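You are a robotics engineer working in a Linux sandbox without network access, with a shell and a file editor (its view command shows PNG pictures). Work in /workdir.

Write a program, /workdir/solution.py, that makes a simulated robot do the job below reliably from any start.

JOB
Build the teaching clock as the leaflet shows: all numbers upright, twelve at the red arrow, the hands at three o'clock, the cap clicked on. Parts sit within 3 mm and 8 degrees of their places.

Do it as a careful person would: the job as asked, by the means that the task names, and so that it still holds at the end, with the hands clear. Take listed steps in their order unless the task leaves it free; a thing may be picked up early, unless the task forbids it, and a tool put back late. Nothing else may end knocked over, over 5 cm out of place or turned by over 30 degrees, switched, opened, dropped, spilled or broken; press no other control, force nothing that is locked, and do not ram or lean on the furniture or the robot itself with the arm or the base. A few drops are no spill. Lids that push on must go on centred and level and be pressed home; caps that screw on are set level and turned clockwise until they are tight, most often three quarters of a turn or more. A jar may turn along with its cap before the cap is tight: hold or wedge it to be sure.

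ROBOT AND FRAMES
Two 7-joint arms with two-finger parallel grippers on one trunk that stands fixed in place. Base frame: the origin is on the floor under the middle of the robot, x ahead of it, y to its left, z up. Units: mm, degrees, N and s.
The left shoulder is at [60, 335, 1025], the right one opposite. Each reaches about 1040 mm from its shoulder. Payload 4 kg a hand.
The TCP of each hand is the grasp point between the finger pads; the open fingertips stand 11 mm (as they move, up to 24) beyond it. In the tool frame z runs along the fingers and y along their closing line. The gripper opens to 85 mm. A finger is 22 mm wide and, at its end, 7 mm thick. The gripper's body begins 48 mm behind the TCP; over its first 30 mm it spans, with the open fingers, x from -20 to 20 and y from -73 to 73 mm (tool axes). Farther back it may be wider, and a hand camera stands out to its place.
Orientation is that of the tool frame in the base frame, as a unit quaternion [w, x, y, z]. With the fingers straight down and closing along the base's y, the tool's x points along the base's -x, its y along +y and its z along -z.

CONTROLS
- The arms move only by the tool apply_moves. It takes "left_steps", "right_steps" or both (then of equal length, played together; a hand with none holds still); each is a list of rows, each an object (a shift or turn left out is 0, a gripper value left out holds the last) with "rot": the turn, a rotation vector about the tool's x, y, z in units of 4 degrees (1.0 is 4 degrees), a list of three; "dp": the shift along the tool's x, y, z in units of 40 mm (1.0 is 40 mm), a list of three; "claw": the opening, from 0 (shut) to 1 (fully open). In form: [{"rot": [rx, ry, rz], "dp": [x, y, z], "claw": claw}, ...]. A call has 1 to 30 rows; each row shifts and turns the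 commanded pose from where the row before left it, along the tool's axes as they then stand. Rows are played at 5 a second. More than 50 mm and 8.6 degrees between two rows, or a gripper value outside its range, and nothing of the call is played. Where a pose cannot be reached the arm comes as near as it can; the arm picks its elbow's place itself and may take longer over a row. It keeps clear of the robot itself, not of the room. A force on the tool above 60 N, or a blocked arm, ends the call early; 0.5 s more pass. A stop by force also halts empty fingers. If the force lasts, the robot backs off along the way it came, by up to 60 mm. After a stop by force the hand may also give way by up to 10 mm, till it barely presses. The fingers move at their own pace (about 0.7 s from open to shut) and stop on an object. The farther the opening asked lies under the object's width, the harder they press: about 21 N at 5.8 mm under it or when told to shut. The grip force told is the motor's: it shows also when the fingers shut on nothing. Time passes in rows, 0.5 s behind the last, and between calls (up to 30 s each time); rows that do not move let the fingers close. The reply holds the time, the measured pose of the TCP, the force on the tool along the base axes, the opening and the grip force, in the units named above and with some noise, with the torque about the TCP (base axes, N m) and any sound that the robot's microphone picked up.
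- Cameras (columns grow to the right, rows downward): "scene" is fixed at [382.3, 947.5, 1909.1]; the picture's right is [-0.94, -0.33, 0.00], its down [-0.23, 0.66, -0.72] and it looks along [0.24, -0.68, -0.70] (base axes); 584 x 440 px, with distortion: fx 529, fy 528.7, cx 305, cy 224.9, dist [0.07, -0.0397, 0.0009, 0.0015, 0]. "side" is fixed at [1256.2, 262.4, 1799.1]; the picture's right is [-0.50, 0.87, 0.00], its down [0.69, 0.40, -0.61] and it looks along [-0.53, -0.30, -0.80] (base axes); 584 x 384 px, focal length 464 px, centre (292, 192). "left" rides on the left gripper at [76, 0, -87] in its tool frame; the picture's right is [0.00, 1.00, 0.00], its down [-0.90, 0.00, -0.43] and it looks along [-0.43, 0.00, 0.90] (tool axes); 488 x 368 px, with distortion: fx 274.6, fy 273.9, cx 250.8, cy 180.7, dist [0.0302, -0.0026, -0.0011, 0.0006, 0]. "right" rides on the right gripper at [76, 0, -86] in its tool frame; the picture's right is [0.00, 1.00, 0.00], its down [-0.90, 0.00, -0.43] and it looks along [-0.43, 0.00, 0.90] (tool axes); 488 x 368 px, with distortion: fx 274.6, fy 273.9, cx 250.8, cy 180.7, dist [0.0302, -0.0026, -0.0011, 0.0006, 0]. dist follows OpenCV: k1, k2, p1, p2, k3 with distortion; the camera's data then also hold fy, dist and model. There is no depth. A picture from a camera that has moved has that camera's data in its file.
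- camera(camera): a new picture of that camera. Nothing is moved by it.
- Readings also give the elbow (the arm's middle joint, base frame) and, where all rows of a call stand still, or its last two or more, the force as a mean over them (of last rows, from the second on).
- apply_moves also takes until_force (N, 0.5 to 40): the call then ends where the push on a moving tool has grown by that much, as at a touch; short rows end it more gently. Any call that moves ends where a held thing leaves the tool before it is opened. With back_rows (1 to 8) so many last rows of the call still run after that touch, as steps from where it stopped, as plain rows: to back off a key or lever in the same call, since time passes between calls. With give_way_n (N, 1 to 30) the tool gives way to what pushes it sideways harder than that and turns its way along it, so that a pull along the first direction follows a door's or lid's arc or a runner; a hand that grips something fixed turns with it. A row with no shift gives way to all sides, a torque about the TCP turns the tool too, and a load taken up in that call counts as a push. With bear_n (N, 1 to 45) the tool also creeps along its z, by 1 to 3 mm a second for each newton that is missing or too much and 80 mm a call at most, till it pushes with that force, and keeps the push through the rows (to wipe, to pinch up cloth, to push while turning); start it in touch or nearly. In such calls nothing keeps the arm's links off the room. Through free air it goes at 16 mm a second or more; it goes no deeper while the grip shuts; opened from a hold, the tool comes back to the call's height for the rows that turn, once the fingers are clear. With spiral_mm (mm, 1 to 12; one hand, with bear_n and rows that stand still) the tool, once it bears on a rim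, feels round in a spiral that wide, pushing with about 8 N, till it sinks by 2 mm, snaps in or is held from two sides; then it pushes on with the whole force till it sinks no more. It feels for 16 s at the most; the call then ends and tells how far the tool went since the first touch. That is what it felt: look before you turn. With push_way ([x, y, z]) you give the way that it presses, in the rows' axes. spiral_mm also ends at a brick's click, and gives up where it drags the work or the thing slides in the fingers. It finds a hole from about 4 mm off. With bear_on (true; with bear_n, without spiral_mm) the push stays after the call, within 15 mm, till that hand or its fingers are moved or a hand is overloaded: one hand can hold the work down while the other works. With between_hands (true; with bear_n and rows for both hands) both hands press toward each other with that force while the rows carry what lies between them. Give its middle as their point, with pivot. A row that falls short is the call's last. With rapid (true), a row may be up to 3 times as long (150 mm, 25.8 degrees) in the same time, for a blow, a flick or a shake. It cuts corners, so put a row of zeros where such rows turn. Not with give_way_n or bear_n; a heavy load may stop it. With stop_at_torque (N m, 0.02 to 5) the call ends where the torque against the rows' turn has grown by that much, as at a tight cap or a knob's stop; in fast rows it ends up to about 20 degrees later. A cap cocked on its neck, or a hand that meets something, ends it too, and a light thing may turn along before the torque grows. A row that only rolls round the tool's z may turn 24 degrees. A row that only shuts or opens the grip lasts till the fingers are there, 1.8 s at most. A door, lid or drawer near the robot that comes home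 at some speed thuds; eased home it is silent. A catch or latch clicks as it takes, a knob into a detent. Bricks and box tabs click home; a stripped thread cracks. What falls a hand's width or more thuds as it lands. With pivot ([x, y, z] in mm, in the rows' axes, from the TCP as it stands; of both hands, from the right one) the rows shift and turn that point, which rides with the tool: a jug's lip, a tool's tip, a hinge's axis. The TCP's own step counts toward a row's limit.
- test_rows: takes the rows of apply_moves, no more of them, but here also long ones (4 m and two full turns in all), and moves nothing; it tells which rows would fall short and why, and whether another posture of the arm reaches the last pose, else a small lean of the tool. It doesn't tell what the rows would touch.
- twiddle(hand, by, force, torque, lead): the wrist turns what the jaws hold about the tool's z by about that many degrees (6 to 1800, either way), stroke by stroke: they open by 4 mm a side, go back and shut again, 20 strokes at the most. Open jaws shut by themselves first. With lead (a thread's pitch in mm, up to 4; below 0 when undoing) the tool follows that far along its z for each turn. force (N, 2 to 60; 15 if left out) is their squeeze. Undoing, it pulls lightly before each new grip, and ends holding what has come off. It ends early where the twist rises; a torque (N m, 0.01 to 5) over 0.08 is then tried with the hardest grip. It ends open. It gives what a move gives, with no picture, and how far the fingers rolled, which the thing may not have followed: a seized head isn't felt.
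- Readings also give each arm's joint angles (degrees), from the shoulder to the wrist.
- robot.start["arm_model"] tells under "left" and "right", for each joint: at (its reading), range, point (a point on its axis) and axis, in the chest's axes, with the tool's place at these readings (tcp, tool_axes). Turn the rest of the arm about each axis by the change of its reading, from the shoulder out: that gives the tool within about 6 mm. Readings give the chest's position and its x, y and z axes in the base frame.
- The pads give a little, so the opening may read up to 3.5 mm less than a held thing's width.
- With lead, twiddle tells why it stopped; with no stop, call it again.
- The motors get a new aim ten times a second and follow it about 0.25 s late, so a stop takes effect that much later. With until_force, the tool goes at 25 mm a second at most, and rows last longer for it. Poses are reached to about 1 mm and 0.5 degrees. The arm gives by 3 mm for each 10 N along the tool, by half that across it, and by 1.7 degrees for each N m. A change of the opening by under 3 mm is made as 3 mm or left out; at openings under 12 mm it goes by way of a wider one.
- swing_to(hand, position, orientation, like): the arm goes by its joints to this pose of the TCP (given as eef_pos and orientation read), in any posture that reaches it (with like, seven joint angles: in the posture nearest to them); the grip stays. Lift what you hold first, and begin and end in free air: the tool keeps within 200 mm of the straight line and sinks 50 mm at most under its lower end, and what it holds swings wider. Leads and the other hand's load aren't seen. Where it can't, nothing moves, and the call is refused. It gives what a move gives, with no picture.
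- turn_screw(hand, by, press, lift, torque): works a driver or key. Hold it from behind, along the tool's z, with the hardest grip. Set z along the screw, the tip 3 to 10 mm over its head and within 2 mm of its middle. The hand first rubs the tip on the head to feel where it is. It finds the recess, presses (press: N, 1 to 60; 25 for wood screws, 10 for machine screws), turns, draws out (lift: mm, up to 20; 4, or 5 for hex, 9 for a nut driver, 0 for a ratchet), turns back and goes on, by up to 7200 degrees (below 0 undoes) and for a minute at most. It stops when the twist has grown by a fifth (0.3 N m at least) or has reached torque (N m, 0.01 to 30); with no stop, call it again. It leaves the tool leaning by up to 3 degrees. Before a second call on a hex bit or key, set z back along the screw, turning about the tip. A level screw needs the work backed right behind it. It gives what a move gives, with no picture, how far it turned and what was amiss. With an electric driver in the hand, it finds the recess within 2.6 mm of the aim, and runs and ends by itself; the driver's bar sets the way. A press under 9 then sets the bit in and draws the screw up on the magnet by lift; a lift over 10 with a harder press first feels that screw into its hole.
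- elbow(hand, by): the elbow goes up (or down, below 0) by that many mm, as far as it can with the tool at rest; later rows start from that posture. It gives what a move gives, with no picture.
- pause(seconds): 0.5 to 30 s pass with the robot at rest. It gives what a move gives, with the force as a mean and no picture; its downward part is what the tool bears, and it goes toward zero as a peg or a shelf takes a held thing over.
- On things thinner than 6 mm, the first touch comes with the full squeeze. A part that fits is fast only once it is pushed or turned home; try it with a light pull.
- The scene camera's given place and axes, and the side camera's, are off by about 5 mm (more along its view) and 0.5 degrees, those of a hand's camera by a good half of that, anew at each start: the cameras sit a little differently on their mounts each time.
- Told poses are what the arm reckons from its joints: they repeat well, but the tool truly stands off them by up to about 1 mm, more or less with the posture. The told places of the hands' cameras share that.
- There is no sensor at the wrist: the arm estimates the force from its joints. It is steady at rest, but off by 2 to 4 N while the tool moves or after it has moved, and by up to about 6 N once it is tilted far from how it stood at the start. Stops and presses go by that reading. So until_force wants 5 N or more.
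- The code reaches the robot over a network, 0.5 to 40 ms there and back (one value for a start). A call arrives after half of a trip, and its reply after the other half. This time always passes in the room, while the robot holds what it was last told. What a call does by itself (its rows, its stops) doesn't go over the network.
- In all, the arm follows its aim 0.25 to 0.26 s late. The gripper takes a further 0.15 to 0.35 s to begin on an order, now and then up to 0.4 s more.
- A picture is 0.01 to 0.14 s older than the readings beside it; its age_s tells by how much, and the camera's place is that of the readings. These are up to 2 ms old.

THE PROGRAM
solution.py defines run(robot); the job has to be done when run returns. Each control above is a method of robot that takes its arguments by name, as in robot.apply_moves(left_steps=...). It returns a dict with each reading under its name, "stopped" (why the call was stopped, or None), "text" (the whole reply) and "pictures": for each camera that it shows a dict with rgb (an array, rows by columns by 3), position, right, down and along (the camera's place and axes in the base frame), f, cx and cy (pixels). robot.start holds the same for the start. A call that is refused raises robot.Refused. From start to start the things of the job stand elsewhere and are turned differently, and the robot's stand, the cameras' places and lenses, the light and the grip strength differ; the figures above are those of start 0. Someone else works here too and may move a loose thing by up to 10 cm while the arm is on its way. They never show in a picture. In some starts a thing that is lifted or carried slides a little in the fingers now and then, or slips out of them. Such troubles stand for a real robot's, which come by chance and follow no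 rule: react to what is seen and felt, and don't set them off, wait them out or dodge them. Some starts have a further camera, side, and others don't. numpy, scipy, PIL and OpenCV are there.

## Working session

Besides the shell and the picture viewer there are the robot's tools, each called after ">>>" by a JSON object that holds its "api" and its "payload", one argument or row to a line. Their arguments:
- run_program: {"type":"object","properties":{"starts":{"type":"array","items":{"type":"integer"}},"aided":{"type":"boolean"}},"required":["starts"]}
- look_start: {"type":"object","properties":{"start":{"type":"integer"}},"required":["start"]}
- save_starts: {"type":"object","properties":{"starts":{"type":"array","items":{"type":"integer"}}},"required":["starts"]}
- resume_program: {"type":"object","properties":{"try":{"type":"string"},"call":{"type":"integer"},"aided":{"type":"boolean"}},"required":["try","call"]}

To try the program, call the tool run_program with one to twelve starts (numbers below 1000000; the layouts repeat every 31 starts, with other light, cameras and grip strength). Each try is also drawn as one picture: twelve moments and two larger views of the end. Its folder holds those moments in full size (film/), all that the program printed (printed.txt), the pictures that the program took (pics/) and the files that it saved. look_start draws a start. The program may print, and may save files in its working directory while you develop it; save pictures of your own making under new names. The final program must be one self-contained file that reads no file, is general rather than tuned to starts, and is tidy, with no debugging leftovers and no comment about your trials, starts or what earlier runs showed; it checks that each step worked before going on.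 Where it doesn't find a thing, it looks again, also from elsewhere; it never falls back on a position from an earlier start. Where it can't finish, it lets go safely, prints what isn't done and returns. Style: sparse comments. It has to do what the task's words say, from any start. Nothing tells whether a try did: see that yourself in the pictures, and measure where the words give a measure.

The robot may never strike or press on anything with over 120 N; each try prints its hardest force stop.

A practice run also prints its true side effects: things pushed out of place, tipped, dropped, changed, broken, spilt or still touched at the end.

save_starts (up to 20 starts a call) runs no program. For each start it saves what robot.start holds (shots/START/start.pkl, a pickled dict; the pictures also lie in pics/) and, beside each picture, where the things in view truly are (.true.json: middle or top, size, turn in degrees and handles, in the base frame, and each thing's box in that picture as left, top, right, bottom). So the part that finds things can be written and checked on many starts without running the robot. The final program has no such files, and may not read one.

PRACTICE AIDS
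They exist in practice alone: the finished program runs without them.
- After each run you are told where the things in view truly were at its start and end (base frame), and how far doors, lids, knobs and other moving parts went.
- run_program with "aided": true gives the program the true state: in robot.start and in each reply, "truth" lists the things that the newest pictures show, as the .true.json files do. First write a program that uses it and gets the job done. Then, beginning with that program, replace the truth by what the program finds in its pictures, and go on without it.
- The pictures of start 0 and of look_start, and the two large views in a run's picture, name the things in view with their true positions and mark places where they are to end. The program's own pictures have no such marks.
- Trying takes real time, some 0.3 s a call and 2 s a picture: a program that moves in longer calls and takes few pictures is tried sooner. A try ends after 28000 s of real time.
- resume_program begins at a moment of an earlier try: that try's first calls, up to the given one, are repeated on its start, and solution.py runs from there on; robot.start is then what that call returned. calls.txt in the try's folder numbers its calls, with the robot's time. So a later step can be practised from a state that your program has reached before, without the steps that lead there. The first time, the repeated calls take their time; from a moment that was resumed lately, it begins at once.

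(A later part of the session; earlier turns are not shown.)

View /workdir/runs/027_start138/film.png

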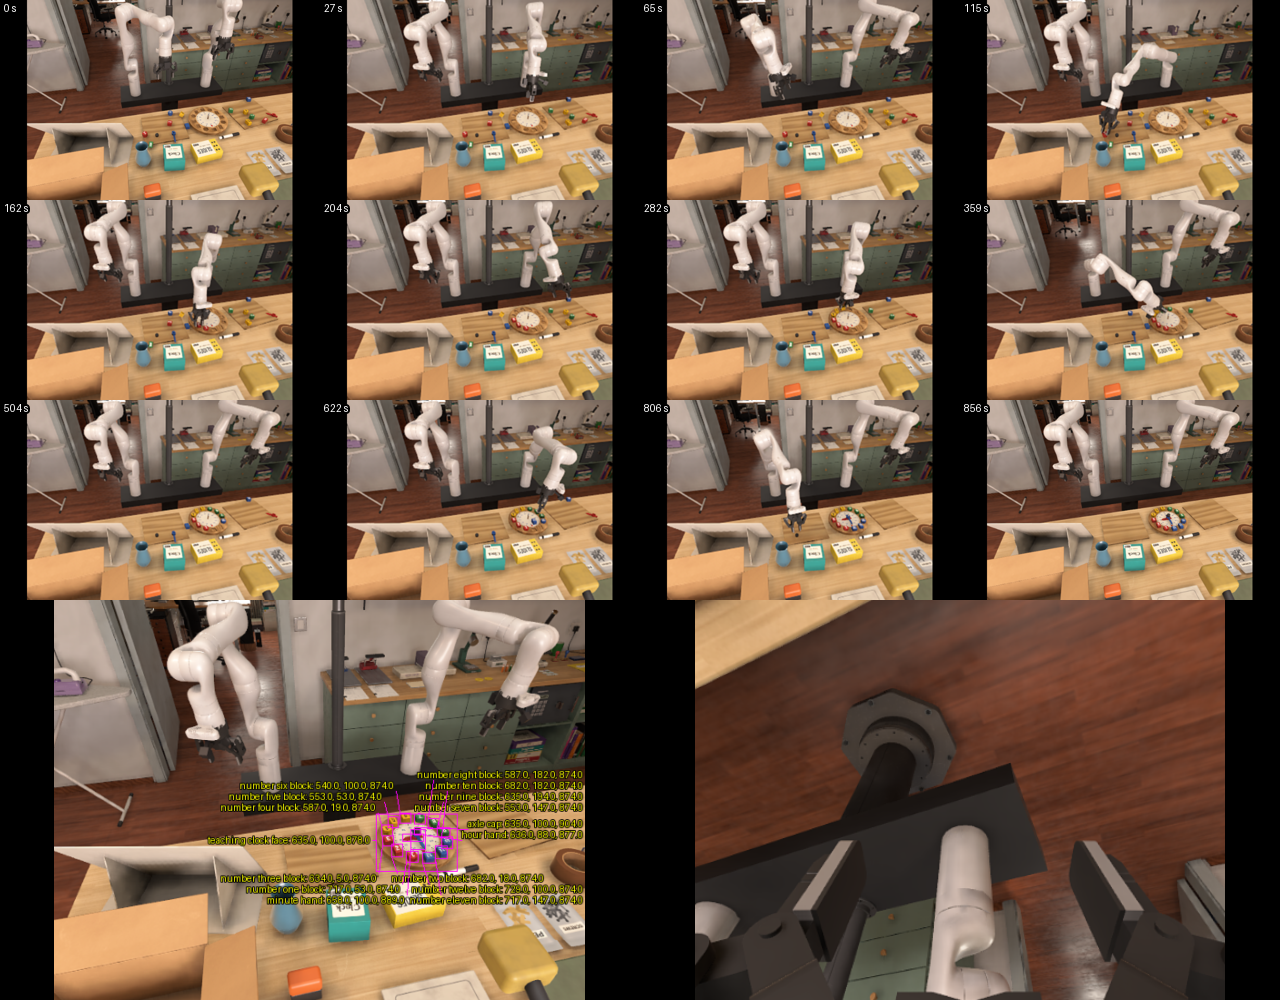

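>>> {"api": "run_program", "payload": {
  "starts": [149,150,151,152,153,154,155,156,157,158,159,160]
}}

```text
start 149: the program ran to its end; ended at 985 s after 697 calls; force stops 0; side effects: none; picture: runs/028_start149/film.png
truly, at the start (base frame, mm): teaching clock face middle [635.0, 0.0, 878.0], turned -90.0 degrees; number seven block middle [587.0, 415.0, 872.0], turned -91.0 degrees; number two block middle [621.0, 212.0, 872.0], turned -106.0 degrees; number twelve block middle [608.0, 275.0, 872.0], turned 123.0 degrees; number nine block middle [520.0, 295.0, 872.0], turned 84.0 degrees; number four block middle [697.0, 231.0, 872.0], turned 40.0 degrees; number five block middle [673.0, 413.0, 872.0], turned -161.0 degrees; number one block middle [504.0, -226.0, 867.0], turned 80.0 degrees; number ten block middle [653.0, -352.0, 872.0], turned -151.0 degrees; number six block middle [569.0, -259.0, 872.0], turned 7.0 degrees; number eleven block middle [731.0, -280.0, 872.0], turned 129.0 degrees; number three block middle [578.0, -132.0, 863.0], turned -56.0 degrees; number eight block middle [575.0, -418.0, 872.0], turned 136.0 degrees; hour hand middle [737.0, 331.0, 865.0], turned 47.0 degrees; minute hand middle [705.0, -204.0, 865.0], turned -145.0 degrees; axle cap middle [710.0, -370.0, 867.0], turned 90.0 degrees
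truly, at the end (base frame, mm): teaching clock face middle [635.0, 0.0, 878.0], turned -90.0 degrees; number seven block middle [553.0, 47.0, 874.0], turned -90.0 degrees; number two block middle [682.0, -81.0, 874.0], turned -89.0 degrees; number twelve block middle [729.0, 1.0, 874.0], turned -90.0 degrees; number nine block middle [634.0, 95.0, 874.0], turned -90.0 degrees; number four block middle [588.0, -81.0, 874.0], turned -90.0 degrees; number five block middle [553.0, -47.0, 874.0], turned -90.0 degrees; number one block middle [717.0, -47.0, 874.0], turned -90.0 degrees; number ten block middle [681.0, 81.0, 874.0], turned -90.0 degrees; number six block middle [540.0, 0.0, 874.0], turned -90.0 degrees; number eleven block middle [716.0, 48.0, 874.0], turned -90.0 degrees; number three block middle [635.0, -94.0, 874.0], turned -90.0 degrees; number eight block middle [587.0, 81.0, 874.0], turned -90.0 degrees; hour hand middle [634.0, -11.0, 877.0], turned 179.0 degrees; minute hand middle [658.0, 0.0, 889.0], turned -90.0 degrees; axle cap middle [635.0, 0.0, 904.0], turned 144.0 degrees
The block 1 needs another try: it no longer lies where it was seen.
The block 6 needs another try: stopped in row 6 (right hand): the held thing left the tool; the commanded pose is now the measured one.
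The clock is built.

start 150: the program ran to its end; ended at 789 s after 590 calls; force stops 0; side effects: none; picture: runs/028_start150/film.png
truly, at the start (base frame, mm): teaching clock face middle [635.0, 150.0, 878.0], turned -90.0 degrees; number seven block middle [719.0, 318.0, 872.0], turned 3.0 degrees; number two block middle [539.0, 508.0, 872.0], turned -96.0 degrees; number twelve block middle [528.0, 565.0, 872.0], turned 142.0 degrees; number nine block middle [613.0, 592.0, 863.0], turned 24.0 degrees; number four block middle [602.0, 352.0, 872.0], turned -140.0 degrees; number five block middle [516.0, 286.0, 860.0], turned -171.0 degrees; number one block middle [553.0, -90.0, 872.0], turned 130.0 degrees; number ten block middle [557.0, -167.0, 872.0], turned -168.0 degrees; number six block middle [743.0, -265.0, 872.0], turned 57.0 degrees; number eleven block middle [591.0, -19.0, 872.0], turned -137.0 degrees; number three block middle [601.0, -128.0, 872.0], turned 90.0 degrees; number eight block middle [670.0, -73.0, 872.0], turned -91.0 degrees; hour hand middle [737.0, 408.0, 865.0], turned -81.0 degrees; minute hand middle [750.0, -85.0, 865.0], turned -81.0 degrees; axle cap middle [681.0, -248.0, 867.0], turned 69.0 degrees
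truly, at the end (base frame, mm): teaching clock face middle [635.0, 150.0, 878.0], turned -90.0 degrees; number seven block middle [553.0, 197.0, 874.0], turned -90.0 degrees; number two block middle [683.0, 69.0, 874.0], turned -90.0 degrees; number twelve block middle [729.0, 150.0, 874.0], turned -90.0 degrees; number nine block middle [635.0, 244.0, 874.0], turned -89.0 degrees; number four block middle [588.0, 69.0, 874.0], turned -90.0 degrees; number five block middle [553.0, 103.0, 874.0], turned -90.0 degrees; number one block middle [716.0, 103.0, 874.0], turned -90.0 degrees; number ten block middle [682.0, 232.0, 874.0], turned -90.0 degrees; number six block middle [541.0, 150.0, 874.0], turned -90.0 degrees; number eleven block middle [716.0, 197.0, 874.0], turned -90.0 degrees; number three block middle [636.0, 56.0, 874.0], turned -90.0 degrees; number eight block middle [588.0, 231.0, 874.0], turned -89.0 degrees; hour hand middle [635.0, 139.0, 877.0], turned 179.0 degrees; minute hand middle [658.0, 150.0, 889.0], turned -90.0 degrees; axle cap middle [635.0, 150.0, 904.0], turned 73.0 degrees
The block 10 needs another try: it no longer lies where it was seen.
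The clock is built.

start 151: the program ran to its end; ended at 918 s after 633 calls; force stops 0; side effects: none; picture: runs/028_start151/film.png
truly, at the start (base frame, mm): teaching clock face middle [629.0, 4.0, 878.0], turned -92.0 degrees; number seven block middle [529.0, 389.0, 872.0], turned 56.0 degrees; number two block middle [602.0, 235.0, 872.0], turned -32.0 degrees; number twelve block middle [761.0, 243.0, 869.0], turned 120.0 degrees; number nine block middle [685.0, 230.0, 872.0], turned -126.0 degrees; number four block middle [595.0, 294.0, 872.0], turned -179.0 degrees; number five block middle [744.0, 360.0, 872.0], turned -19.0 degrees; number one block middle [615.0, -190.0, 872.0], turned 26.0 degrees; number ten block middle [557.0, -378.0, 872.0], turned 85.0 degrees; number six block middle [542.0, -448.0, 863.0], turned 12.0 degrees; number eleven block middle [631.0, -318.0, 872.0], turned -12.0 degrees; number three block middle [758.0, -353.0, 869.0], turned -41.0 degrees; number eight block middle [513.0, -271.0, 863.0], turned 176.0 degrees; hour hand middle [692.0, 378.0, 865.0], turned -174.0 degrees; minute hand middle [712.0, -239.0, 865.0], turned 48.0 degrees; axle cap middle [681.0, -357.0, 867.0], turned 24.0 degrees
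truly, at the end (base frame, mm): teaching clock face middle [629.0, 4.0, 878.0], turned -92.0 degrees; number seven block middle [549.0, 54.0, 874.0], turned -92.0 degrees; number two block middle [673.0, -79.0, 874.0], turned -92.0 degrees; number twelve block middle [723.0, 1.0, 874.0], turned -92.0 degrees; number nine block middle [633.0, 98.0, 874.0], turned -92.0 degrees; number four block middle [580.0, -76.0, 874.0], turned -92.0 degrees; number five block middle [546.0, -40.0, 874.0], turned -92.0 degrees; number one block middle [709.0, -46.0, 874.0], turned -92.0 degrees; number ten block middle [679.0, 84.0, 874.0], turned -92.0 degrees; number six block middle [535.0, 7.0, 874.0], turned -93.0 degrees; number eleven block middle [712.0, 48.0, 874.0], turned -92.0 degrees; number three block middle [626.0, -90.0, 874.0], turned -92.0 degrees; number eight block middle [585.0, 87.0, 874.0], turned -92.0 degrees; hour hand middle [629.0, -7.0, 877.0], turned 177.0 degrees; minute hand middle [652.0, 3.0, 889.0], turned -92.0 degrees; axle cap middle [629.0, 4.0, 904.0], turned 52.0 degrees
The block 4 needs another try: stopped in row 7 (left hand): the held thing left the tool; the commanded pose is now the measured one.
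The block 7 needs another try: stopped in row 14 (left hand): the held thing left the tool; the commanded pose is now the measured one.
The block 12 needs another try: stopped in row 7 (left hand): the held thing left the tool; the commanded pose is now the measured one.
The clock is built.

start 152: the program ran to its end; ended at 813 s after 579 calls; force stops 0; side effects: none; picture: runs/028_start152/film.png
truly, at the start (base frame, mm): teaching clock face middle [635.0, 100.0, 878.0], turned -90.0 degrees; number seven block middle [515.0, 523.0, 872.0], turned 172.0 degrees; number two block middle [676.0, 398.0, 872.0], turned -138.0 degrees; number twelve block middle [526.0, 345.0, 872.0], turned 157.0 degrees; number nine block middle [734.0, 377.0, 872.0], turned 132.0 degrees; number four block middle [668.0, 471.0, 872.0], turned 26.0 degrees; number five block middle [526.0, 279.0, 872.0], turned 170.0 degrees; number one block middle [544.0, -68.0, 872.0], turned 36.0 degrees; number ten block middle [502.0, -215.0, 867.0], turned -65.0 degrees; number six block middle [633.0, -291.0, 872.0], turned -157.0 degrees; number eleven block middle [599.0, -144.0, 872.0], turned -151.0 degrees; number three block middle [728.0, -307.0, 872.0], turned -95.0 degrees; number eight block middle [491.0, -137.0, 866.0], turned -98.0 degrees; hour hand middle [739.0, 478.0, 865.0], turned 46.0 degrees; minute hand middle [727.0, -190.0, 865.0], turned -67.0 degrees; axle cap middle [679.0, -304.0, 867.0], turned 148.0 degrees
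truly, at the end (base frame, mm): teaching clock face middle [635.0, 100.0, 878.0], turned -90.0 degrees; number seven block middle [553.0, 147.0, 874.0], turned -90.0 degrees; number two block middle [682.0, 19.0, 874.0], turned -90.0 degrees; number twelve block middle [729.0, 100.0, 874.0], turned -90.0 degrees; number nine block middle [635.0, 194.0, 874.0], turned -90.0 degrees; number four block middle [588.0, 19.0, 874.0], turned -90.0 degrees; number five block middle [554.0, 54.0, 874.0], turned -90.0 degrees; number one block middle [716.0, 54.0, 874.0], turned -90.0 degrees; number ten block middle [682.0, 182.0, 874.0], turned -90.0 degrees; number six block middle [541.0, 100.0, 874.0], turned -90.0 degrees; number eleven block middle [716.0, 147.0, 874.0], turned -90.0 degrees; number three block middle [635.0, 6.0, 874.0], turned -90.0 degrees; number eight block middle [588.0, 182.0, 874.0], turned -90.0 degrees; hour hand middle [635.0, 89.0, 877.0], turned 180.0 degrees; minute hand middle [658.0, 100.0, 889.0], turned -90.0 degrees; axle cap middle [635.0, 100.0, 904.0], turned 93.0 degrees
The clock is built.

start 153: the program ran to its end; ended at 963 s after 637 calls; force stops 0; side effects: none; picture: runs/028_start153/film.png
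truly, at the start (base frame, mm): teaching clock face middle [685.0, 50.0, 878.0], turned -90.0 degrees; number seven block middle [758.0, 326.0, 872.0], turned -40.0 degrees; number two block middle [735.0, 480.0, 872.0], turned 130.0 degrees; number twelve block middle [632.0, 372.0, 872.0], turned 130.0 degrees; number nine block middle [646.0, 291.0, 872.0], turned 78.0 degrees; number four block middle [693.0, 189.0, 864.0], turned 95.0 degrees; number five block middle [782.0, 262.0, 872.0], turned 47.0 degrees; number one block middle [630.0, -298.0, 872.0], turned 6.0 degrees; number ten block middle [705.0, -255.0, 872.0], turned -159.0 degrees; number six block middle [696.0, -122.0, 872.0], turned -179.0 degrees; number eleven block middle [533.0, -151.0, 860.0], turned -150.0 degrees; number three block middle [699.0, -318.0, 872.0], turned -96.0 degrees; number eight block middle [672.0, -364.0, 872.0], turned 24.0 degrees; hour hand middle [792.0, 390.0, 865.0], turned 75.0 degrees; minute hand middle [790.0, -325.0, 865.0], turned -171.0 degrees; axle cap middle [733.0, -404.0, 858.0], turned 68.0 degrees
truly, at the end (base frame, mm): teaching clock face middle [685.0, 50.0, 878.0], turned -90.0 degrees; number seven block middle [604.0, 98.0, 874.0], turned -90.0 degrees; number two block middle [732.0, -31.0, 874.0], turned -90.0 degrees; number twelve block middle [780.0, 51.0, 874.0], turned -90.0 degrees; number nine block middle [685.0, 145.0, 874.0], turned -90.0 degrees; number four block middle [638.0, -31.0, 874.0], turned -90.0 degrees; number five block middle [603.0, 4.0, 874.0], turned -90.0 degrees; number one block middle [766.0, 3.0, 874.0], turned -90.0 degrees; number ten block middle [732.0, 132.0, 874.0], turned -90.0 degrees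; number six block middle [591.0, 50.0, 874.0], turned -90.0 degrees; number eleven block middle [766.0, 97.0, 874.0], turned -90.0 degrees; number three block middle [686.0, -44.0, 874.0], turned -90.0 degrees; number eight block middle [638.0, 131.0, 874.0], turned -90.0 degrees; hour hand middle [686.0, 39.0, 877.0], turned -179.0 degrees; minute hand middle [708.0, 50.0, 889.0], turned -90.0 degrees; axle cap middle [685.0, 50.0, 904.0], turned -118.0 degrees
The hour hand needs another try: stopped in row 9 (left hand): the held thing left the tool; the commanded pose is now the measured one.
The clock is built.

start 154: the program ran to its end; ended at 1162 s after 786 calls; force stops 0; side effects: none; picture: runs/028_start154/film.png
truly, at the start (base frame, mm): teaching clock face middle [635.0, 100.0, 878.0], turned -90.0 degrees; number seven block middle [671.0, 307.0, 872.0], turned -166.0 degrees; number two block middle [495.0, 547.0, 860.0], turned 36.0 degrees; number twelve block middle [582.0, 556.0, 863.0], turned 25.0 degrees; number nine block middle [756.0, 357.0, 863.0], turned -74.0 degrees; number four block middle [650.0, 368.0, 872.0], turned -45.0 degrees; number five block middle [582.0, 283.0, 872.0], turned 2.0 degrees; number one block middle [566.0, -265.0, 872.0], turned 21.0 degrees; number ten block middle [544.0, -45.0, 867.0], turned -90.0 degrees; number six block middle [618.0, -318.0, 872.0], turned -106.0 degrees; number eleven block middle [490.0, -325.0, 860.0], turned -164.0 degrees; number three block middle [645.0, -42.0, 863.0], turned 21.0 degrees; number eight block middle [505.0, -104.0, 868.0], turned -126.0 degrees; hour hand middle [667.0, 450.0, 865.0], turned -85.0 degrees; minute hand middle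 [764.0, -168.0, 863.0], turned -67.0 degrees; axle cap middle [727.0, -319.0, 867.0], turned 45.0 degrees
truly, at the end (base frame, mm): teaching clock face middle [635.0, 100.0, 878.0], turned -90.0 degrees; number seven block middle [553.0, 147.0, 874.0], turned -90.0 degrees; number two block middle [683.0, 19.0, 874.0], turned -90.0 degrees; number twelve block middle [729.0, 100.0, 874.0], turned -90.0 degrees; number nine block middle [634.0, 194.0, 874.0], turned -90.0 degrees; number four block middle [588.0, 19.0, 874.0], turned -90.0 degrees; number five block middle [554.0, 53.0, 874.0], turned -90.0 degrees; number one block middle [716.0, 53.0, 874.0], turned -89.0 degrees; number ten block middle [681.0, 182.0, 874.0], turned -90.0 degrees; number six block middle [541.0, 100.0, 874.0], turned -90.0 degrees; number eleven block middle [716.0, 147.0, 874.0], turned -90.0 degrees; number three block middle [635.0, 6.0, 874.0], turned -90.0 degrees; number eight block middle [588.0, 182.0, 874.0], turned -90.0 degrees; hour hand middle [635.0, 88.0, 877.0], turned 179.0 degrees; minute hand middle [658.0, 100.0, 889.0], turned -90.0 degrees; axle cap middle [635.0, 100.0, 904.0], turned 124.0 degrees
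The block 1 needs another try: it no longer lies where it was seen.
The block 9 needs another try: it is not seen in its place.
The cap needs another try: it is not seen in its place.
The clock is built.

start 155: the program ran to its end; ended at 847 s after 601 calls; force stops 0; side effects: none; picture: runs/028_start155/film.png
truly, at the start (base frame, mm): teaching clock face middle [666.0, 49.0, 878.0], turned -93.0 degrees; number seven block middle [586.0, 427.0, 872.0], turned -146.0 degrees; number two block middle [676.0, 343.0, 872.0], turned -48.0 degrees; number twelve block middle [719.0, 208.0, 863.0], turned 17.0 degrees; number nine block middle [793.0, 242.0, 872.0], turned -102.0 degrees; number four block middle [756.0, 290.0, 872.0], turned 69.0 degrees; number five block middle [543.0, 362.0, 860.0], turned 144.0 degrees; number one block middle [638.0, -122.0, 872.0], turned -34.0 degrees; number ten block middle [634.0, -337.0, 872.0], turned -103.0 degrees; number six block middle [695.0, -292.0, 872.0], turned 104.0 degrees; number eleven block middle [748.0, -337.0, 872.0], turned 16.0 degrees; number three block middle [559.0, -274.0, 868.0], turned -128.0 degrees; number eight block middle [693.0, -219.0, 872.0], turned 136.0 degrees; hour hand middle [777.0, 411.0, 865.0], turned -72.0 degrees; minute hand middle [741.0, -155.0, 865.0], turned -87.0 degrees; axle cap middle [796.0, -280.0, 867.0], turned 166.0 degrees
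truly, at the end (base frame, mm): teaching clock face middle [635.0, 42.0, 878.0], turned -95.0 degrees; number seven block middle [558.0, 96.0, 874.0], turned -95.0 degrees; number two block middle [675.0, -43.0, 874.0], turned -94.0 degrees; number twelve block middle [729.0, 34.0, 874.0], turned -95.0 degrees; number nine block middle [644.0, 136.0, 874.0], turned -95.0 degrees; number four block middle [581.0, -35.0, 874.0], turned -95.0 degrees; number five block middle [550.0, 2.0, 874.0], turned -95.0 degrees; number one block middle [713.0, -12.0, 874.0], turned -95.0 degrees; number ten block middle [689.0, 119.0, 874.0], turned -94.0 degrees; number six block middle [542.0, 50.0, 874.0], turned -95.0 degrees; number eleven block middle [721.0, 82.0, 874.0], turned -95.0 degrees; number three block middle [627.0, -51.0, 874.0], turned -94.0 degrees; number eight block middle [596.0, 127.0, 874.0], turned -95.0 degrees; hour hand middle [634.0, 30.0, 877.0], turned 175.0 degrees; minute hand middle [658.0, 40.0, 889.0], turned -95.0 degrees; axle cap middle [635.0, 42.0, 904.0], turned -132.0 degrees
The right camera is not measured yet: the pictures of the dial do not agree.
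The right camera is not measured yet: the dial is not where it was seen.
The clock is built.

start 156: the program ran to its end; ended at 823 s after 595 calls; force stops 0; side effects: none; picture: runs/028_start156/film.png
truly, at the start (base frame, mm): teaching clock face middle [632.0, 158.0, 878.0], turned -90.0 degrees; number seven block middle [688.0, 524.0, 872.0], turned 162.0 degrees; number two block middle [646.0, 346.0, 872.0], turned -6.0 degrees; number twelve block middle [780.0, 458.0, 863.0], turned -62.0 degrees; number nine block middle [491.0, 516.0, 863.0], turned -61.0 degrees; number four block middle [665.0, 459.0, 872.0], turned -140.0 degrees; number five block middle [521.0, 318.0, 872.0], turned 32.0 degrees; number one block middle [574.0, -28.0, 872.0], turned -83.0 degrees; number ten block middle [568.0, -119.0, 872.0], turned 143.0 degrees; number six block middle [558.0, -257.0, 872.0], turned 77.0 degrees; number eleven block middle [631.0, -36.0, 872.0], turned 66.0 degrees; number three block middle [707.0, -24.0, 872.0], turned 49.0 degrees; number eight block middle [736.0, -250.0, 872.0], turned 93.0 degrees; hour hand middle [702.0, 371.0, 865.0], turned 20.0 degrees; minute hand middle [753.0, -122.0, 865.0], turned -162.0 degrees; axle cap middle [735.0, -205.0, 867.0], turned 95.0 degrees
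truly, at the end (base frame, mm): teaching clock face middle [633.0, 158.0, 878.0], turned -90.0 degrees; number seven block middle [551.0, 204.0, 874.0], turned -90.0 degrees; number two block middle [680.0, 77.0, 874.0], turned -90.0 degrees; number twelve block middle [727.0, 159.0, 874.0], turned -89.0 degrees; number nine block middle [632.0, 252.0, 874.0], turned -90.0 degrees; number four block middle [586.0, 76.0, 874.0], turned -89.0 degrees; number five block middle [552.0, 111.0, 874.0], turned -90.0 degrees; number one block middle [715.0, 111.0, 874.0], turned -89.0 degrees; number ten block middle [679.0, 240.0, 874.0], turned -89.0 degrees; number six block middle [539.0, 157.0, 874.0], turned -90.0 degrees; number eleven block middle [714.0, 205.0, 874.0], turned -90.0 degrees; number three block middle [634.0, 65.0, 874.0], turned -90.0 degrees; number eight block middle [585.0, 240.0, 874.0], turned -89.0 degrees; hour hand middle [633.0, 147.0, 877.0], turned -179.0 degrees; minute hand middle [656.0, 159.0, 889.0], turned -89.0 degrees; axle cap middle [633.0, 158.0, 904.0], turned 108.0 degrees
The clock is built.

start 157: the program ran to its end; ended at 783 s after 579 calls; force stops 0; side effects: none; picture: runs/028_start157/film.png
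truly, at the start (base frame, mm): teaching clock face middle [635.0, 0.0, 878.0], turned -90.0 degrees; number seven block middle [727.0, 433.0, 867.0], turned 27.0 degrees; number two block middle [497.0, 299.0, 860.0], turned -38.0 degrees; number twelve block middle [543.0, 252.0, 872.0], turned -67.0 degrees; number nine block middle [522.0, 163.0, 872.0], turned -146.0 degrees; number four block middle [733.0, 374.0, 872.0], turned -36.0 degrees; number five block middle [639.0, 406.0, 872.0], turned -1.0 degrees; number one block middle [515.0, -220.0, 872.0], turned 2.0 degrees; number ten block middle [514.0, -324.0, 872.0], turned -118.0 degrees; number six block middle [573.0, -293.0, 872.0], turned 107.0 degrees; number eleven block middle [558.0, -434.0, 860.0], turned 66.0 degrees; number three block middle [656.0, -276.0, 872.0], turned -139.0 degrees; number eight block middle [686.0, -400.0, 872.0], turned -170.0 degrees; hour hand middle [702.0, 203.0, 865.0], turned 96.0 degrees; minute hand middle [731.0, -185.0, 868.0], turned 52.0 degrees; axle cap middle [740.0, -291.0, 867.0], turned -51.0 degrees
truly, at the end (base frame, mm): teaching clock face middle [635.0, 0.0, 878.0], turned -90.0 degrees; number seven block middle [553.0, 47.0, 874.0], turned -91.0 degrees; number two block middle [682.0, -81.0, 874.0], turned -90.0 degrees; number twelve block middle [729.0, 1.0, 874.0], turned -90.0 degrees; number nine block middle [634.0, 95.0, 874.0], turned -90.0 degrees; number four block middle [588.0, -82.0, 874.0], turned -90.0 degrees; number five block middle [554.0, -47.0, 874.0], turned -90.0 degrees; number one block middle [717.0, -46.0, 874.0], turned -90.0 degrees; number ten block middle [682.0, 82.0, 874.0], turned -90.0 degrees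; number six block middle [541.0, -1.0, 874.0], turned -90.0 degrees; number eleven block middle [716.0, 47.0, 874.0], turned -90.0 degrees; number three block middle [635.0, -93.0, 874.0], turned -90.0 degrees; number eight block middle [587.0, 81.0, 874.0], turned -90.0 degrees; hour hand middle [635.0, -11.0, 877.0], turned 179.0 degrees; minute hand middle [658.0, 0.0, 889.0], turned -90.0 degrees; axle cap middle [635.0, 0.0, 904.0], turned -72.0 degrees
The clock is built.

start 158: the program ran to its end; ended at 773 s after 556 calls; force stops 0; side effects: none; picture: runs/028_start158/film.png
truly, at the start (base frame, mm): teaching clock face middle [635.0, 150.0, 878.0], turned -90.0 degrees; number seven block middle [565.0, 502.0, 872.0], turned 167.0 degrees; number two block middle [525.0, 581.0, 860.0], turned 70.0 degrees; number twelve block middle [682.0, 414.0, 872.0], turned 41.0 degrees; number nine block middle [546.0, 368.0, 872.0], turned -160.0 degrees; number four block middle [761.0, 355.0, 864.0], turned 86.0 degrees; number five block middle [519.0, 313.0, 872.0], turned 165.0 degrees; number one block middle [513.0, -13.0, 872.0], turned -125.0 degrees; number ten block middle [565.0, -131.0, 872.0], turned -4.0 degrees; number six block middle [691.0, -142.0, 872.0], turned 113.0 degrees; number eleven block middle [575.0, -63.0, 872.0], turned -90.0 degrees; number three block middle [679.0, -251.0, 872.0], turned -1.0 degrees; number eight block middle [536.0, -220.0, 872.0], turned -32.0 degrees; hour hand middle [711.0, 515.0, 865.0], turned -177.0 degrees; minute hand middle [691.0, -52.0, 865.0], turned 25.0 degrees; axle cap middle [698.0, -192.0, 867.0], turned 84.0 degrees
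truly, at the end (base frame, mm): teaching clock face middle [584.0, 130.0, 878.0], turned -90.0 degrees; number seven block middle [503.0, 177.0, 874.0], turned -90.0 degrees; number two block middle [631.0, 49.0, 874.0], turned -90.0 degrees; number twelve block middle [678.0, 131.0, 874.0], turned -90.0 degrees; number nine block middle [584.0, 224.0, 874.0], turned -90.0 degrees; number four block middle [537.0, 49.0, 874.0], turned -90.0 degrees; number five block middle [502.0, 83.0, 874.0], turned -90.0 degrees; number one block middle [665.0, 83.0, 874.0], turned -90.0 degrees; number ten block middle [631.0, 212.0, 874.0], turned -90.0 degrees; number six block middle [491.0, 130.0, 874.0], turned -90.0 degrees; number eleven block middle [665.0, 177.0, 874.0], turned -90.0 degrees; number three block middle [584.0, 37.0, 874.0], turned -90.0 degrees; number eight block middle [537.0, 212.0, 874.0], turned -90.0 degrees; hour hand middle [584.0, 119.0, 877.0], turned 180.0 degrees; minute hand middle [607.0, 130.0, 889.0], turned -90.0 degrees; axle cap middle [584.0, 130.0, 904.0], turned 113.0 degrees
The right camera is not measured yet: the pictures of the dial do not agree.
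The clock is built.

start 159: the program ran to its end; ended at 851 s after 590 calls; force stops 0; side effects: none; picture: runs/028_start159/film.png
truly, at the start (base frame, mm): teaching clock face middle [635.0, 0.0, 878.0], turned -90.0 degrees; number seven block middle [504.0, 277.0, 864.0], turned -45.0 degrees; number two block middle [667.0, 398.0, 872.0], turned 39.0 degrees; number twelve block middle [609.0, 245.0, 872.0], turned 43.0 degrees; number nine block middle [711.0, 283.0, 872.0], turned 175.0 degrees; number four block middle [542.0, 348.0, 872.0], turned -62.0 degrees; number five block middle [720.0, 174.0, 860.0], turned 162.0 degrees; number one block middle [546.0, -416.0, 872.0], turned 156.0 degrees; number ten block middle [531.0, -294.0, 872.0], turned 112.0 degrees; number six block middle [491.0, -205.0, 863.0], turned -125.0 degrees; number eleven block middle [612.0, -191.0, 872.0], turned 107.0 degrees; number three block middle [578.0, -358.0, 872.0], turned 26.0 degrees; number eight block middle [746.0, -384.0, 872.0], turned 73.0 degrees; hour hand middle [754.0, 406.0, 865.0], turned -153.0 degrees; minute hand middle [720.0, -176.0, 865.0], turned 60.0 degrees; axle cap middle [693.0, -325.0, 867.0], turned 124.0 degrees
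truly, at the end (base frame, mm): teaching clock face middle [635.0, 0.0, 878.0], turned -90.0 degrees; number seven block middle [554.0, 48.0, 874.0], turned -90.0 degrees; number two block middle [682.0, -81.0, 874.0], turned -90.0 degrees; number twelve block middle [730.0, 0.0, 874.0], turned -90.0 degrees; number nine block middle [635.0, 94.0, 874.0], turned -90.0 degrees; number four block middle [588.0, -81.0, 874.0], turned -90.0 degrees; number five block middle [554.0, -47.0, 874.0], turned -90.0 degrees; number one block middle [717.0, -47.0, 874.0], turned -90.0 degrees; number ten block middle [682.0, 82.0, 874.0], turned -90.0 degrees; number six block middle [541.0, 0.0, 874.0], turned -90.0 degrees; number eleven block middle [717.0, 47.0, 874.0], turned -90.0 degrees; number three block middle [635.0, -94.0, 874.0], turned -90.0 degrees; number eight block middle [588.0, 82.0, 874.0], turned -90.0 degrees; hour hand middle [635.0, -11.0, 877.0], turned 180.0 degrees; minute hand middle [658.0, 0.0, 889.0], turned -91.0 degrees; axle cap middle [635.0, 0.0, 904.0], turned 152.0 degrees
The block 2 needs another try: it no longer lies where it was seen.
The clock is built.

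start 160: the program ran to its end; ended at 966 s after 663 calls; force stops 0; side effects: none; picture: runs/028_start160/film.png
truly, at the start (base frame, mm): teaching clock face middle [619.0, 112.0, 878.0], turned -92.0 degrees; number seven block middle [782.0, 491.0, 864.0], turned 102.0 degrees; number two block middle [575.0, 532.0, 868.0], turned 33.0 degrees; number twelve block middle [610.0, 438.0, 872.0], turned -84.0 degrees; number nine block middle [492.0, 360.0, 863.0], turned -108.0 degrees; number four block middle [732.0, 291.0, 872.0], turned 103.0 degrees; number five block middle [686.0, 477.0, 872.0], turned 72.0 degrees; number one block middle [540.0, -141.0, 872.0], turned -61.0 degrees; number ten block middle [640.0, -96.0, 872.0], turned -76.0 degrees; number six block middle [593.0, -273.0, 872.0], turned 117.0 degrees; number eleven block middle [681.0, -23.0, 860.0], turned 54.0 degrees; number three block middle [607.0, -206.0, 872.0], turned -109.0 degrees; number eight block middle [514.0, -285.0, 868.0], turned -88.0 degrees; hour hand middle [719.0, 385.0, 865.0], turned -145.0 degrees; minute hand middle [732.0, -166.0, 865.0], turned -19.0 degrees; axle cap middle [696.0, -329.0, 860.0], turned 11.0 degrees
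truly, at the end (base frame, mm): teaching clock face middle [619.0, 112.0, 878.0], turned -92.0 degrees; number seven block middle [539.0, 162.0, 874.0], turned -92.0 degrees; number two block middle [663.0, 28.0, 874.0], turned -92.0 degrees; number twelve block middle [713.0, 109.0, 874.0], turned -92.0 degrees; number nine block middle [622.0, 206.0, 874.0], turned -92.0 degrees; number four block middle [569.0, 32.0, 874.0], turned -92.0 degrees; number five block middle [536.0, 69.0, 874.0], turned -92.0 degrees; number one block middle [698.0, 61.0, 874.0], turned -92.0 degrees; number ten block middle [669.0, 192.0, 874.0], turned -93.0 degrees; number six block middle [525.0, 115.0, 874.0], turned -92.0 degrees; number eleven block middle [702.0, 156.0, 874.0], turned -92.0 degrees; number three block middle [615.0, 17.0, 874.0], turned -92.0 degrees; number eight block middle [575.0, 195.0, 874.0], turned -92.0 degrees; hour hand middle [618.0, 100.0, 877.0], turned 178.0 degrees; minute hand middle [642.0, 111.0, 889.0], turned -92.0 degrees; axle cap middle [619.0, 112.0, 904.0], turned 159.0 degrees
The clock is built.
```

>>> {"api": "run_program", "payload": {
  "starts": [161,162,163,164,165,166,167]
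}}

```text
start 161: the program ran to its end; ended at 948 s after 672 calls; force stops 0; side effects: none; picture: runs/029_start161/film.png
truly, at the start (base frame, mm): teaching clock face middle [627.0, 151.0, 878.0], turned -94.0 degrees; number seven block middle [510.0, 551.0, 868.0], turned -33.0 degrees; number two block middle [775.0, 417.0, 860.0], turned -71.0 degrees; number twelve block middle [740.0, 353.0, 872.0], turned 103.0 degrees; number nine block middle [620.0, 351.0, 872.0], turned 91.0 degrees; number four block middle [706.0, 423.0, 872.0], turned 174.0 degrees; number five block middle [627.0, 580.0, 869.0], turned -13.0 degrees; number one block middle [606.0, -292.0, 864.0], turned -166.0 degrees; number ten block middle [544.0, -168.0, 872.0], turned -86.0 degrees; number six block middle [632.0, -120.0, 872.0], turned 152.0 degrees; number eleven block middle [576.0, -38.0, 872.0], turned 62.0 degrees; number three block middle [663.0, -29.0, 872.0], turned -177.0 degrees; number eight block middle [699.0, -260.0, 872.0], turned 48.0 degrees; hour hand middle [600.0, 459.0, 865.0], turned 133.0 degrees; minute hand middle [735.0, -94.0, 865.0], turned -174.0 degrees; axle cap middle [734.0, -175.0, 867.0], turned 1.0 degrees
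truly, at the end (base frame, mm): teaching clock face middle [650.0, 131.0, 878.0], turned -93.0 degrees; number seven block middle [570.0, 182.0, 874.0], turned -93.0 degrees; number two block middle [692.0, 47.0, 874.0], turned -92.0 degrees; number twelve block middle [744.0, 127.0, 874.0], turned -93.0 degrees; number nine block middle [654.0, 226.0, 874.0], turned -93.0 degrees; number four block middle [599.0, 52.0, 874.0], turned -93.0 degrees; number five block middle [566.0, 88.0, 874.0], turned -93.0 degrees; number one block middle [729.0, 81.0, 874.0], turned -92.0 degrees; number ten block middle [700.0, 211.0, 874.0], turned -93.0 degrees; number six block middle [555.0, 135.0, 874.0], turned -92.0 degrees; number eleven block middle [733.0, 174.0, 874.0], turned -93.0 degrees; number three block middle [645.0, 37.0, 874.0], turned -93.0 degrees; number eight block middle [606.0, 214.0, 874.0], turned -93.0 degrees; hour hand middle [649.0, 119.0, 877.0], turned 178.0 degrees; minute hand middle [673.0, 130.0, 889.0], turned -92.0 degrees; axle cap middle [650.0, 131.0, 904.0], turned 14.0 degrees
The left camera is not measured yet: the pictures of the dial do not agree.
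The clock is built.

start 162: the program ran to its end; ended at 851 s after 608 calls; force stops 0; side effects: none; picture: runs/029_start162/film.png
truly, at the start (base frame, mm): teaching clock face middle [635.0, 0.0, 878.0], turned -90.0 degrees; number seven block middle [489.0, 354.0, 864.0], turned -98.0 degrees; number two block middle [567.0, 356.0, 872.0], turned 41.0 degrees; number twelve block middle [492.0, 174.0, 863.0], turned -81.0 degrees; number nine block middle [683.0, 417.0, 872.0], turned 111.0 degrees; number four block middle [634.0, 347.0, 872.0], turned -137.0 degrees; number five block middle [723.0, 449.0, 860.0], turned -61.0 degrees; number one block middle [534.0, -175.0, 872.0], turned -72.0 degrees; number ten block middle [530.0, -228.0, 872.0], turned 11.0 degrees; number six block middle [725.0, -183.0, 872.0], turned 19.0 degrees; number eleven block middle [659.0, -169.0, 872.0], turned 5.0 degrees; number three block middle [614.0, -318.0, 872.0], turned -18.0 degrees; number eight block middle [489.0, -359.0, 860.0], turned -105.0 degrees; hour hand middle [671.0, 198.0, 865.0], turned 46.0 degrees; minute hand middle [701.0, -278.0, 865.0], turned -27.0 degrees; axle cap middle [744.0, -389.0, 867.0], turned -177.0 degrees
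truly, at the end (base frame, mm): teaching clock face middle [635.0, 0.0, 878.0], turned -90.0 degrees; number seven block middle [553.0, 47.0, 874.0], turned -91.0 degrees; number two block middle [681.0, -81.0, 874.0], turned -91.0 degrees; number twelve block middle [729.0, -1.0, 874.0], turned -90.0 degrees; number nine block middle [635.0, 94.0, 874.0], turned -90.0 degrees; number four block middle [588.0, -82.0, 874.0], turned -90.0 degrees; number five block middle [553.0, -47.0, 874.0], turned -90.0 degrees; number one block middle [716.0, -47.0, 874.0], turned -90.0 degrees; number ten block middle [682.0, 81.0, 874.0], turned -90.0 degrees; number six block middle [540.0, 0.0, 874.0], turned -90.0 degrees; number eleven block middle [717.0, 47.0, 874.0], turned -90.0 degrees; number three block middle [634.0, -94.0, 874.0], turned -90.0 degrees; number eight block middle [588.0, 82.0, 874.0], turned -90.0 degrees; hour hand middle [635.0, -12.0, 877.0], turned -179.0 degrees; minute hand middle [658.0, 0.0, 889.0], turned -90.0 degrees; axle cap middle [635.0, 0.0, 904.0], turned -67.0 degrees
The block 2 needs another try: it no longer lies where it was seen.
The clock is built.

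start 163: the program ran to its end; ended at 1052 s after 711 calls; force stops 0; side effects: none; picture: runs/029_start163/film.png
truly, at the start (base frame, mm): teaching clock face middle [614.0, 92.0, 878.0], turned -91.0 degrees; number seven block middle [505.0, 386.0, 867.0], turned -126.0 degrees; number two block middle [568.0, 434.0, 872.0], turned 103.0 degrees; number twelve block middle [527.0, 297.0, 872.0], turned 165.0 degrees; number nine block middle [537.0, 510.0, 872.0], turned 126.0 degrees; number four block middle [697.0, 551.0, 864.0], turned -11.0 degrees; number five block middle [731.0, 364.0, 872.0], turned 3.0 degrees; number one block middle [597.0, -88.0, 872.0], turned -10.0 degrees; number ten block middle [551.0, -283.0, 872.0], turned 146.0 degrees; number six block middle [640.0, -286.0, 872.0], turned 117.0 degrees; number eleven block middle [721.0, -278.0, 872.0], turned -24.0 degrees; number three block middle [688.0, -223.0, 872.0], turned -42.0 degrees; number eight block middle [633.0, -225.0, 872.0], turned 115.0 degrees; hour hand middle [671.0, 323.0, 865.0], turned 123.0 degrees; minute hand middle [695.0, -95.0, 865.0], turned -69.0 degrees; axle cap middle [737.0, -339.0, 860.0], turned 13.0 degrees
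truly, at the end (base frame, mm): teaching clock face middle [626.0, 127.0, 878.0], turned -91.0 degrees; number seven block middle [545.0, 175.0, 874.0], turned -91.0 degrees; number two block middle [671.0, 45.0, 874.0], turned -91.0 degrees; number twelve block middle [720.0, 126.0, 874.0], turned -91.0 degrees; number nine block middle [627.0, 222.0, 874.0], turned -91.0 degrees; number four block middle [577.0, 46.0, 874.0], turned -91.0 degrees; number five block middle [543.0, 81.0, 874.0], turned -91.0 degrees; number one block middle [706.0, 79.0, 874.0], turned -90.0 degrees; number ten block middle [674.0, 208.0, 874.0], turned -91.0 degrees; number six block middle [531.0, 129.0, 874.0], turned -91.0 degrees; number eleven block middle [708.0, 172.0, 874.0], turned -91.0 degrees; number three block middle [623.0, 33.0, 874.0], turned -91.0 degrees; number eight block middle [580.0, 209.0, 874.0], turned -90.0 degrees; hour hand middle [625.0, 116.0, 877.0], turned 180.0 degrees; minute hand middle [649.0, 127.0, 889.0], turned -91.0 degrees; axle cap middle [626.0, 127.0, 904.0], turned 72.0 degrees
The left camera is not measured yet: the pictures of the dial do not agree.
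The block 6 needs another try: stopped in row 15 (right hand): the held thing left the tool; the commanded pose is now the measured one.
The block 9 needs another try: stopped in row 7 (left hand): the held thing left the tool; the commanded pose is now the measured one.
The clock is built.

start 164: the program ran to its end; ended at 772 s after 567 calls; force stops 0; side effects: none; picture: runs/029_start164/film.png
truly, at the start (base frame, mm): teaching clock face middle [627.0, 49.0, 878.0], turned -1.0 degrees; number seven block middle [535.0, 481.0, 867.0], turned 156.0 degrees; number two block middle [616.0, 294.0, 872.0], turned 45.0 degrees; number twelve block middle [726.0, 287.0, 872.0], turned 30.0 degrees; number nine block middle [652.0, 388.0, 872.0], turned -42.0 degrees; number four block middle [674.0, 334.0, 872.0], turned 170.0 degrees; number five block middle [534.0, 258.0, 869.0], turned 88.0 degrees; number one block middle [502.0, -211.0, 867.0], turned 17.0 degrees; number ten block middle [638.0, -232.0, 872.0], turned 47.0 degrees; number six block middle [503.0, -275.0, 868.0], turned -134.0 degrees; number eleven block middle [550.0, -135.0, 872.0], turned 144.0 degrees; number three block middle [654.0, -321.0, 872.0], turned -14.0 degrees; number eight block middle [595.0, -311.0, 872.0], turned -161.0 degrees; hour hand middle [656.0, 468.0, 865.0], turned -176.0 degrees; minute hand middle [707.0, -188.0, 865.0], turned 21.0 degrees; axle cap middle [779.0, -298.0, 858.0], turned 88.0 degrees
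truly, at the end (base frame, mm): teaching clock face middle [609.0, 74.0, 878.0], turned -2.0 degrees; number seven block middle [558.0, -5.0, 874.0], turned -2.0 degrees; number two block middle [692.0, 118.0, 874.0], turned -2.0 degrees; number twelve block middle [612.0, 167.0, 874.0], turned -2.0 degrees; number nine block middle [515.0, 78.0, 874.0], turned -2.0 degrees; number four block middle [689.0, 24.0, 874.0], turned -2.0 degrees; number five block middle [653.0, -10.0, 874.0], turned -2.0 degrees; number one block middle [659.0, 154.0, 874.0], turned -2.0 degrees; number ten block middle [529.0, 124.0, 874.0], turned -2.0 degrees; number six block middle [605.0, -20.0, 874.0], turned -2.0 degrees; number eleven block middle [565.0, 158.0, 874.0], turned -2.0 degrees; number three block middle [703.0, 70.0, 874.0], turned -2.0 degrees; number eight block middle [525.0, 30.0, 874.0], turned -3.0 degrees; hour hand middle [620.0, 73.0, 877.0], turned -92.0 degrees; minute hand middle [610.0, 97.0, 889.0], turned -2.0 degrees; axle cap middle [609.0, 74.0, 904.0], turned -93.0 degrees
The right camera is not measured yet: the pictures of the dial do not agree.
The clock is built.

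start 165: the program ran to its end; ended at 861 s after 611 calls; force stops 0; side effects: none; picture: runs/029_start165/film.png
truly, at the start (base frame, mm): teaching clock face middle [630.0, 52.0, 878.0], turned -92.0 degrees; number seven block middle [563.0, 450.0, 872.0], turned 113.0 degrees; number two block middle [674.0, 462.0, 872.0], turned -75.0 degrees; number twelve block middle [540.0, 225.0, 872.0], turned -152.0 degrees; number nine block middle [757.0, 483.0, 863.0], turned -108.0 degrees; number four block middle [730.0, 422.0, 872.0], turned -48.0 degrees; number five block middle [514.0, 420.0, 872.0], turned 161.0 degrees; number one block middle [530.0, -133.0, 872.0], turned -70.0 degrees; number ten block middle [646.0, -191.0, 872.0], turned -94.0 degrees; number six block middle [740.0, -309.0, 872.0], turned -179.0 degrees; number eleven block middle [574.0, -83.0, 866.0], turned -165.0 degrees; number three block middle [604.0, -253.0, 872.0], turned -115.0 degrees; number eight block middle [692.0, -332.0, 872.0], turned -38.0 degrees; hour hand middle [745.0, 330.0, 861.0], turned -162.0 degrees; minute hand middle [735.0, -146.0, 865.0], turned -94.0 degrees; axle cap middle [680.0, -274.0, 867.0], turned 89.0 degrees
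truly, at the end (base frame, mm): teaching clock face middle [630.0, 52.0, 878.0], turned -92.0 degrees; number seven block middle [550.0, 102.0, 874.0], turned -92.0 degrees; number two block middle [675.0, -31.0, 874.0], turned -92.0 degrees; number twelve block middle [724.0, 49.0, 874.0], turned -91.0 degrees; number nine block middle [633.0, 146.0, 874.0], turned -93.0 degrees; number four block middle [581.0, -28.0, 874.0], turned -92.0 degrees; number five block middle [547.0, 8.0, 874.0], turned -92.0 degrees; number one block middle [710.0, 2.0, 874.0], turned -91.0 degrees; number ten block middle [679.0, 132.0, 874.0], turned -91.0 degrees; number six block middle [536.0, 54.0, 874.0], turned -92.0 degrees; number eleven block middle [713.0, 96.0, 874.0], turned -92.0 degrees; number three block middle [627.0, -42.0, 874.0], turned -92.0 degrees; number eight block middle [586.0, 135.0, 874.0], turned -92.0 degrees; hour hand middle [629.0, 41.0, 877.0], turned 178.0 degrees; minute hand middle [653.0, 52.0, 889.0], turned -92.0 degrees; axle cap middle [630.0, 52.0, 904.0], turned 107.0 degrees
The clock is built.

start 166: the program ran to its end; ended at 839 s after 612 calls; force stops 0; side effects: none; picture: runs/029_start166/film.png
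truly, at the start (base frame, mm): teaching clock face middle [669.0, 56.0, 878.0], turned -90.0 degrees; number seven block middle [601.0, 447.0, 872.0], turned -18.0 degrees; number two block middle [693.0, 194.0, 860.0], turned -110.0 degrees; number twelve block middle [556.0, 409.0, 863.0], turned -29.0 degrees; number nine block middle [694.0, 468.0, 872.0], turned -26.0 degrees; number four block middle [743.0, 272.0, 872.0], turned -7.0 degrees; number five block middle [804.0, 441.0, 872.0], turned -30.0 degrees; number one block middle [760.0, -218.0, 872.0], turned -108.0 degrees; number ten block middle [623.0, -358.0, 872.0], turned -26.0 degrees; number six block middle [573.0, -152.0, 872.0], turned -81.0 degrees; number eleven block middle [725.0, -175.0, 872.0], turned 91.0 degrees; number three block middle [617.0, -134.0, 872.0], turned -82.0 degrees; number eight block middle [723.0, -325.0, 872.0], turned 153.0 degrees; hour hand middle [685.0, 374.0, 865.0], turned -146.0 degrees; minute hand middle [800.0, -132.0, 865.0], turned -40.0 degrees; axle cap middle [737.0, -264.0, 867.0], turned 93.0 degrees
truly, at the end (base frame, mm): teaching clock face middle [669.0, 55.0, 878.0], turned -90.0 degrees; number seven block middle [588.0, 103.0, 874.0], turned -90.0 degrees; number two block middle [716.0, -27.0, 874.0], turned -90.0 degrees; number twelve block middle [763.0, 54.0, 874.0], turned -90.0 degrees; number nine block middle [669.0, 150.0, 874.0], turned -90.0 degrees; number four block middle [621.0, -26.0, 874.0], turned -90.0 degrees; number five block middle [587.0, 8.0, 874.0], turned -90.0 degrees; number one block middle [751.0, 8.0, 874.0], turned -90.0 degrees; number ten block middle [717.0, 137.0, 874.0], turned -90.0 degrees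; number six block middle [575.0, 56.0, 874.0], turned -90.0 degrees; number eleven block middle [751.0, 102.0, 874.0], turned -90.0 degrees; number three block middle [668.0, -39.0, 874.0], turned -90.0 degrees; number eight block middle [623.0, 138.0, 874.0], turned -90.0 degrees; hour hand middle [669.0, 44.0, 877.0], turned 180.0 degrees; minute hand middle [692.0, 56.0, 889.0], turned -90.0 degrees; axle cap middle [669.0, 55.0, 904.0], turned 122.0 degrees
The block 4 needs another try: stopped in row 4 (left hand): the held thing left the tool; the commanded pose is now the measured one.
The clock is built.

start 167: the program ran to its end; ended at 936 s after 665 calls; force stops 0; side effects: none; picture: runs/029_start167/film.png
truly, at the start (base frame, mm): teaching clock face middle [626.0, 70.0, 878.0], turned -90.0 degrees; number seven block middle [740.0, 261.0, 872.0], turned 106.0 degrees; number two block middle [495.0, 321.0, 860.0], turned 90.0 degrees; number twelve block middle [545.0, 291.0, 872.0], turned -76.0 degrees; number nine block middle [631.0, 386.0, 872.0], turned -89.0 degrees; number four block middle [505.0, 455.0, 867.0], turned -107.0 degrees; number five block middle [693.0, 312.0, 872.0], turned 57.0 degrees; number one block middle [563.0, -79.0, 864.0], turned -171.0 degrees; number ten block middle [561.0, -269.0, 872.0], turned 95.0 degrees; number six block middle [505.0, -81.0, 863.0], turned -156.0 degrees; number eleven block middle [722.0, -301.0, 872.0], turned 164.0 degrees; number three block middle [518.0, -209.0, 872.0], turned -128.0 degrees; number eight block middle [517.0, -399.0, 860.0], turned -129.0 degrees; hour hand middle [618.0, 453.0, 865.0], turned -43.0 degrees; minute hand middle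 [752.0, -138.0, 865.0], turned -95.0 degrees; axle cap middle [715.0, -365.0, 867.0], turned -79.0 degrees
truly, at the end (base frame, mm): teaching clock face middle [626.0, 70.0, 878.0], turned -90.0 degrees; number seven block middle [545.0, 118.0, 874.0], turned -90.0 degrees; number two block middle [673.0, -11.0, 874.0], turned -90.0 degrees; number twelve block middle [721.0, 70.0, 874.0], turned -90.0 degrees; number nine block middle [626.0, 164.0, 874.0], turned -90.0 degrees; number four block middle [579.0, -12.0, 874.0], turned -90.0 degrees; number five block middle [545.0, 23.0, 874.0], turned -90.0 degrees; number one block middle [708.0, 23.0, 874.0], turned -90.0 degrees; number ten block middle [673.0, 152.0, 874.0], turned -90.0 degrees; number six block middle [532.0, 71.0, 874.0], turned -90.0 degrees; number eleven block middle [707.0, 117.0, 874.0], turned -90.0 degrees; number three block middle [626.0, -24.0, 874.0], turned -90.0 degrees; number eight block middle [579.0, 152.0, 874.0], turned -90.0 degrees; hour hand middle [626.0, 59.0, 877.0], turned -180.0 degrees; minute hand middle [649.0, 70.0, 889.0], turned -90.0 degrees; axle cap middle [626.0, 70.0, 904.0], turned -33.0 degrees
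The clock is built.
```

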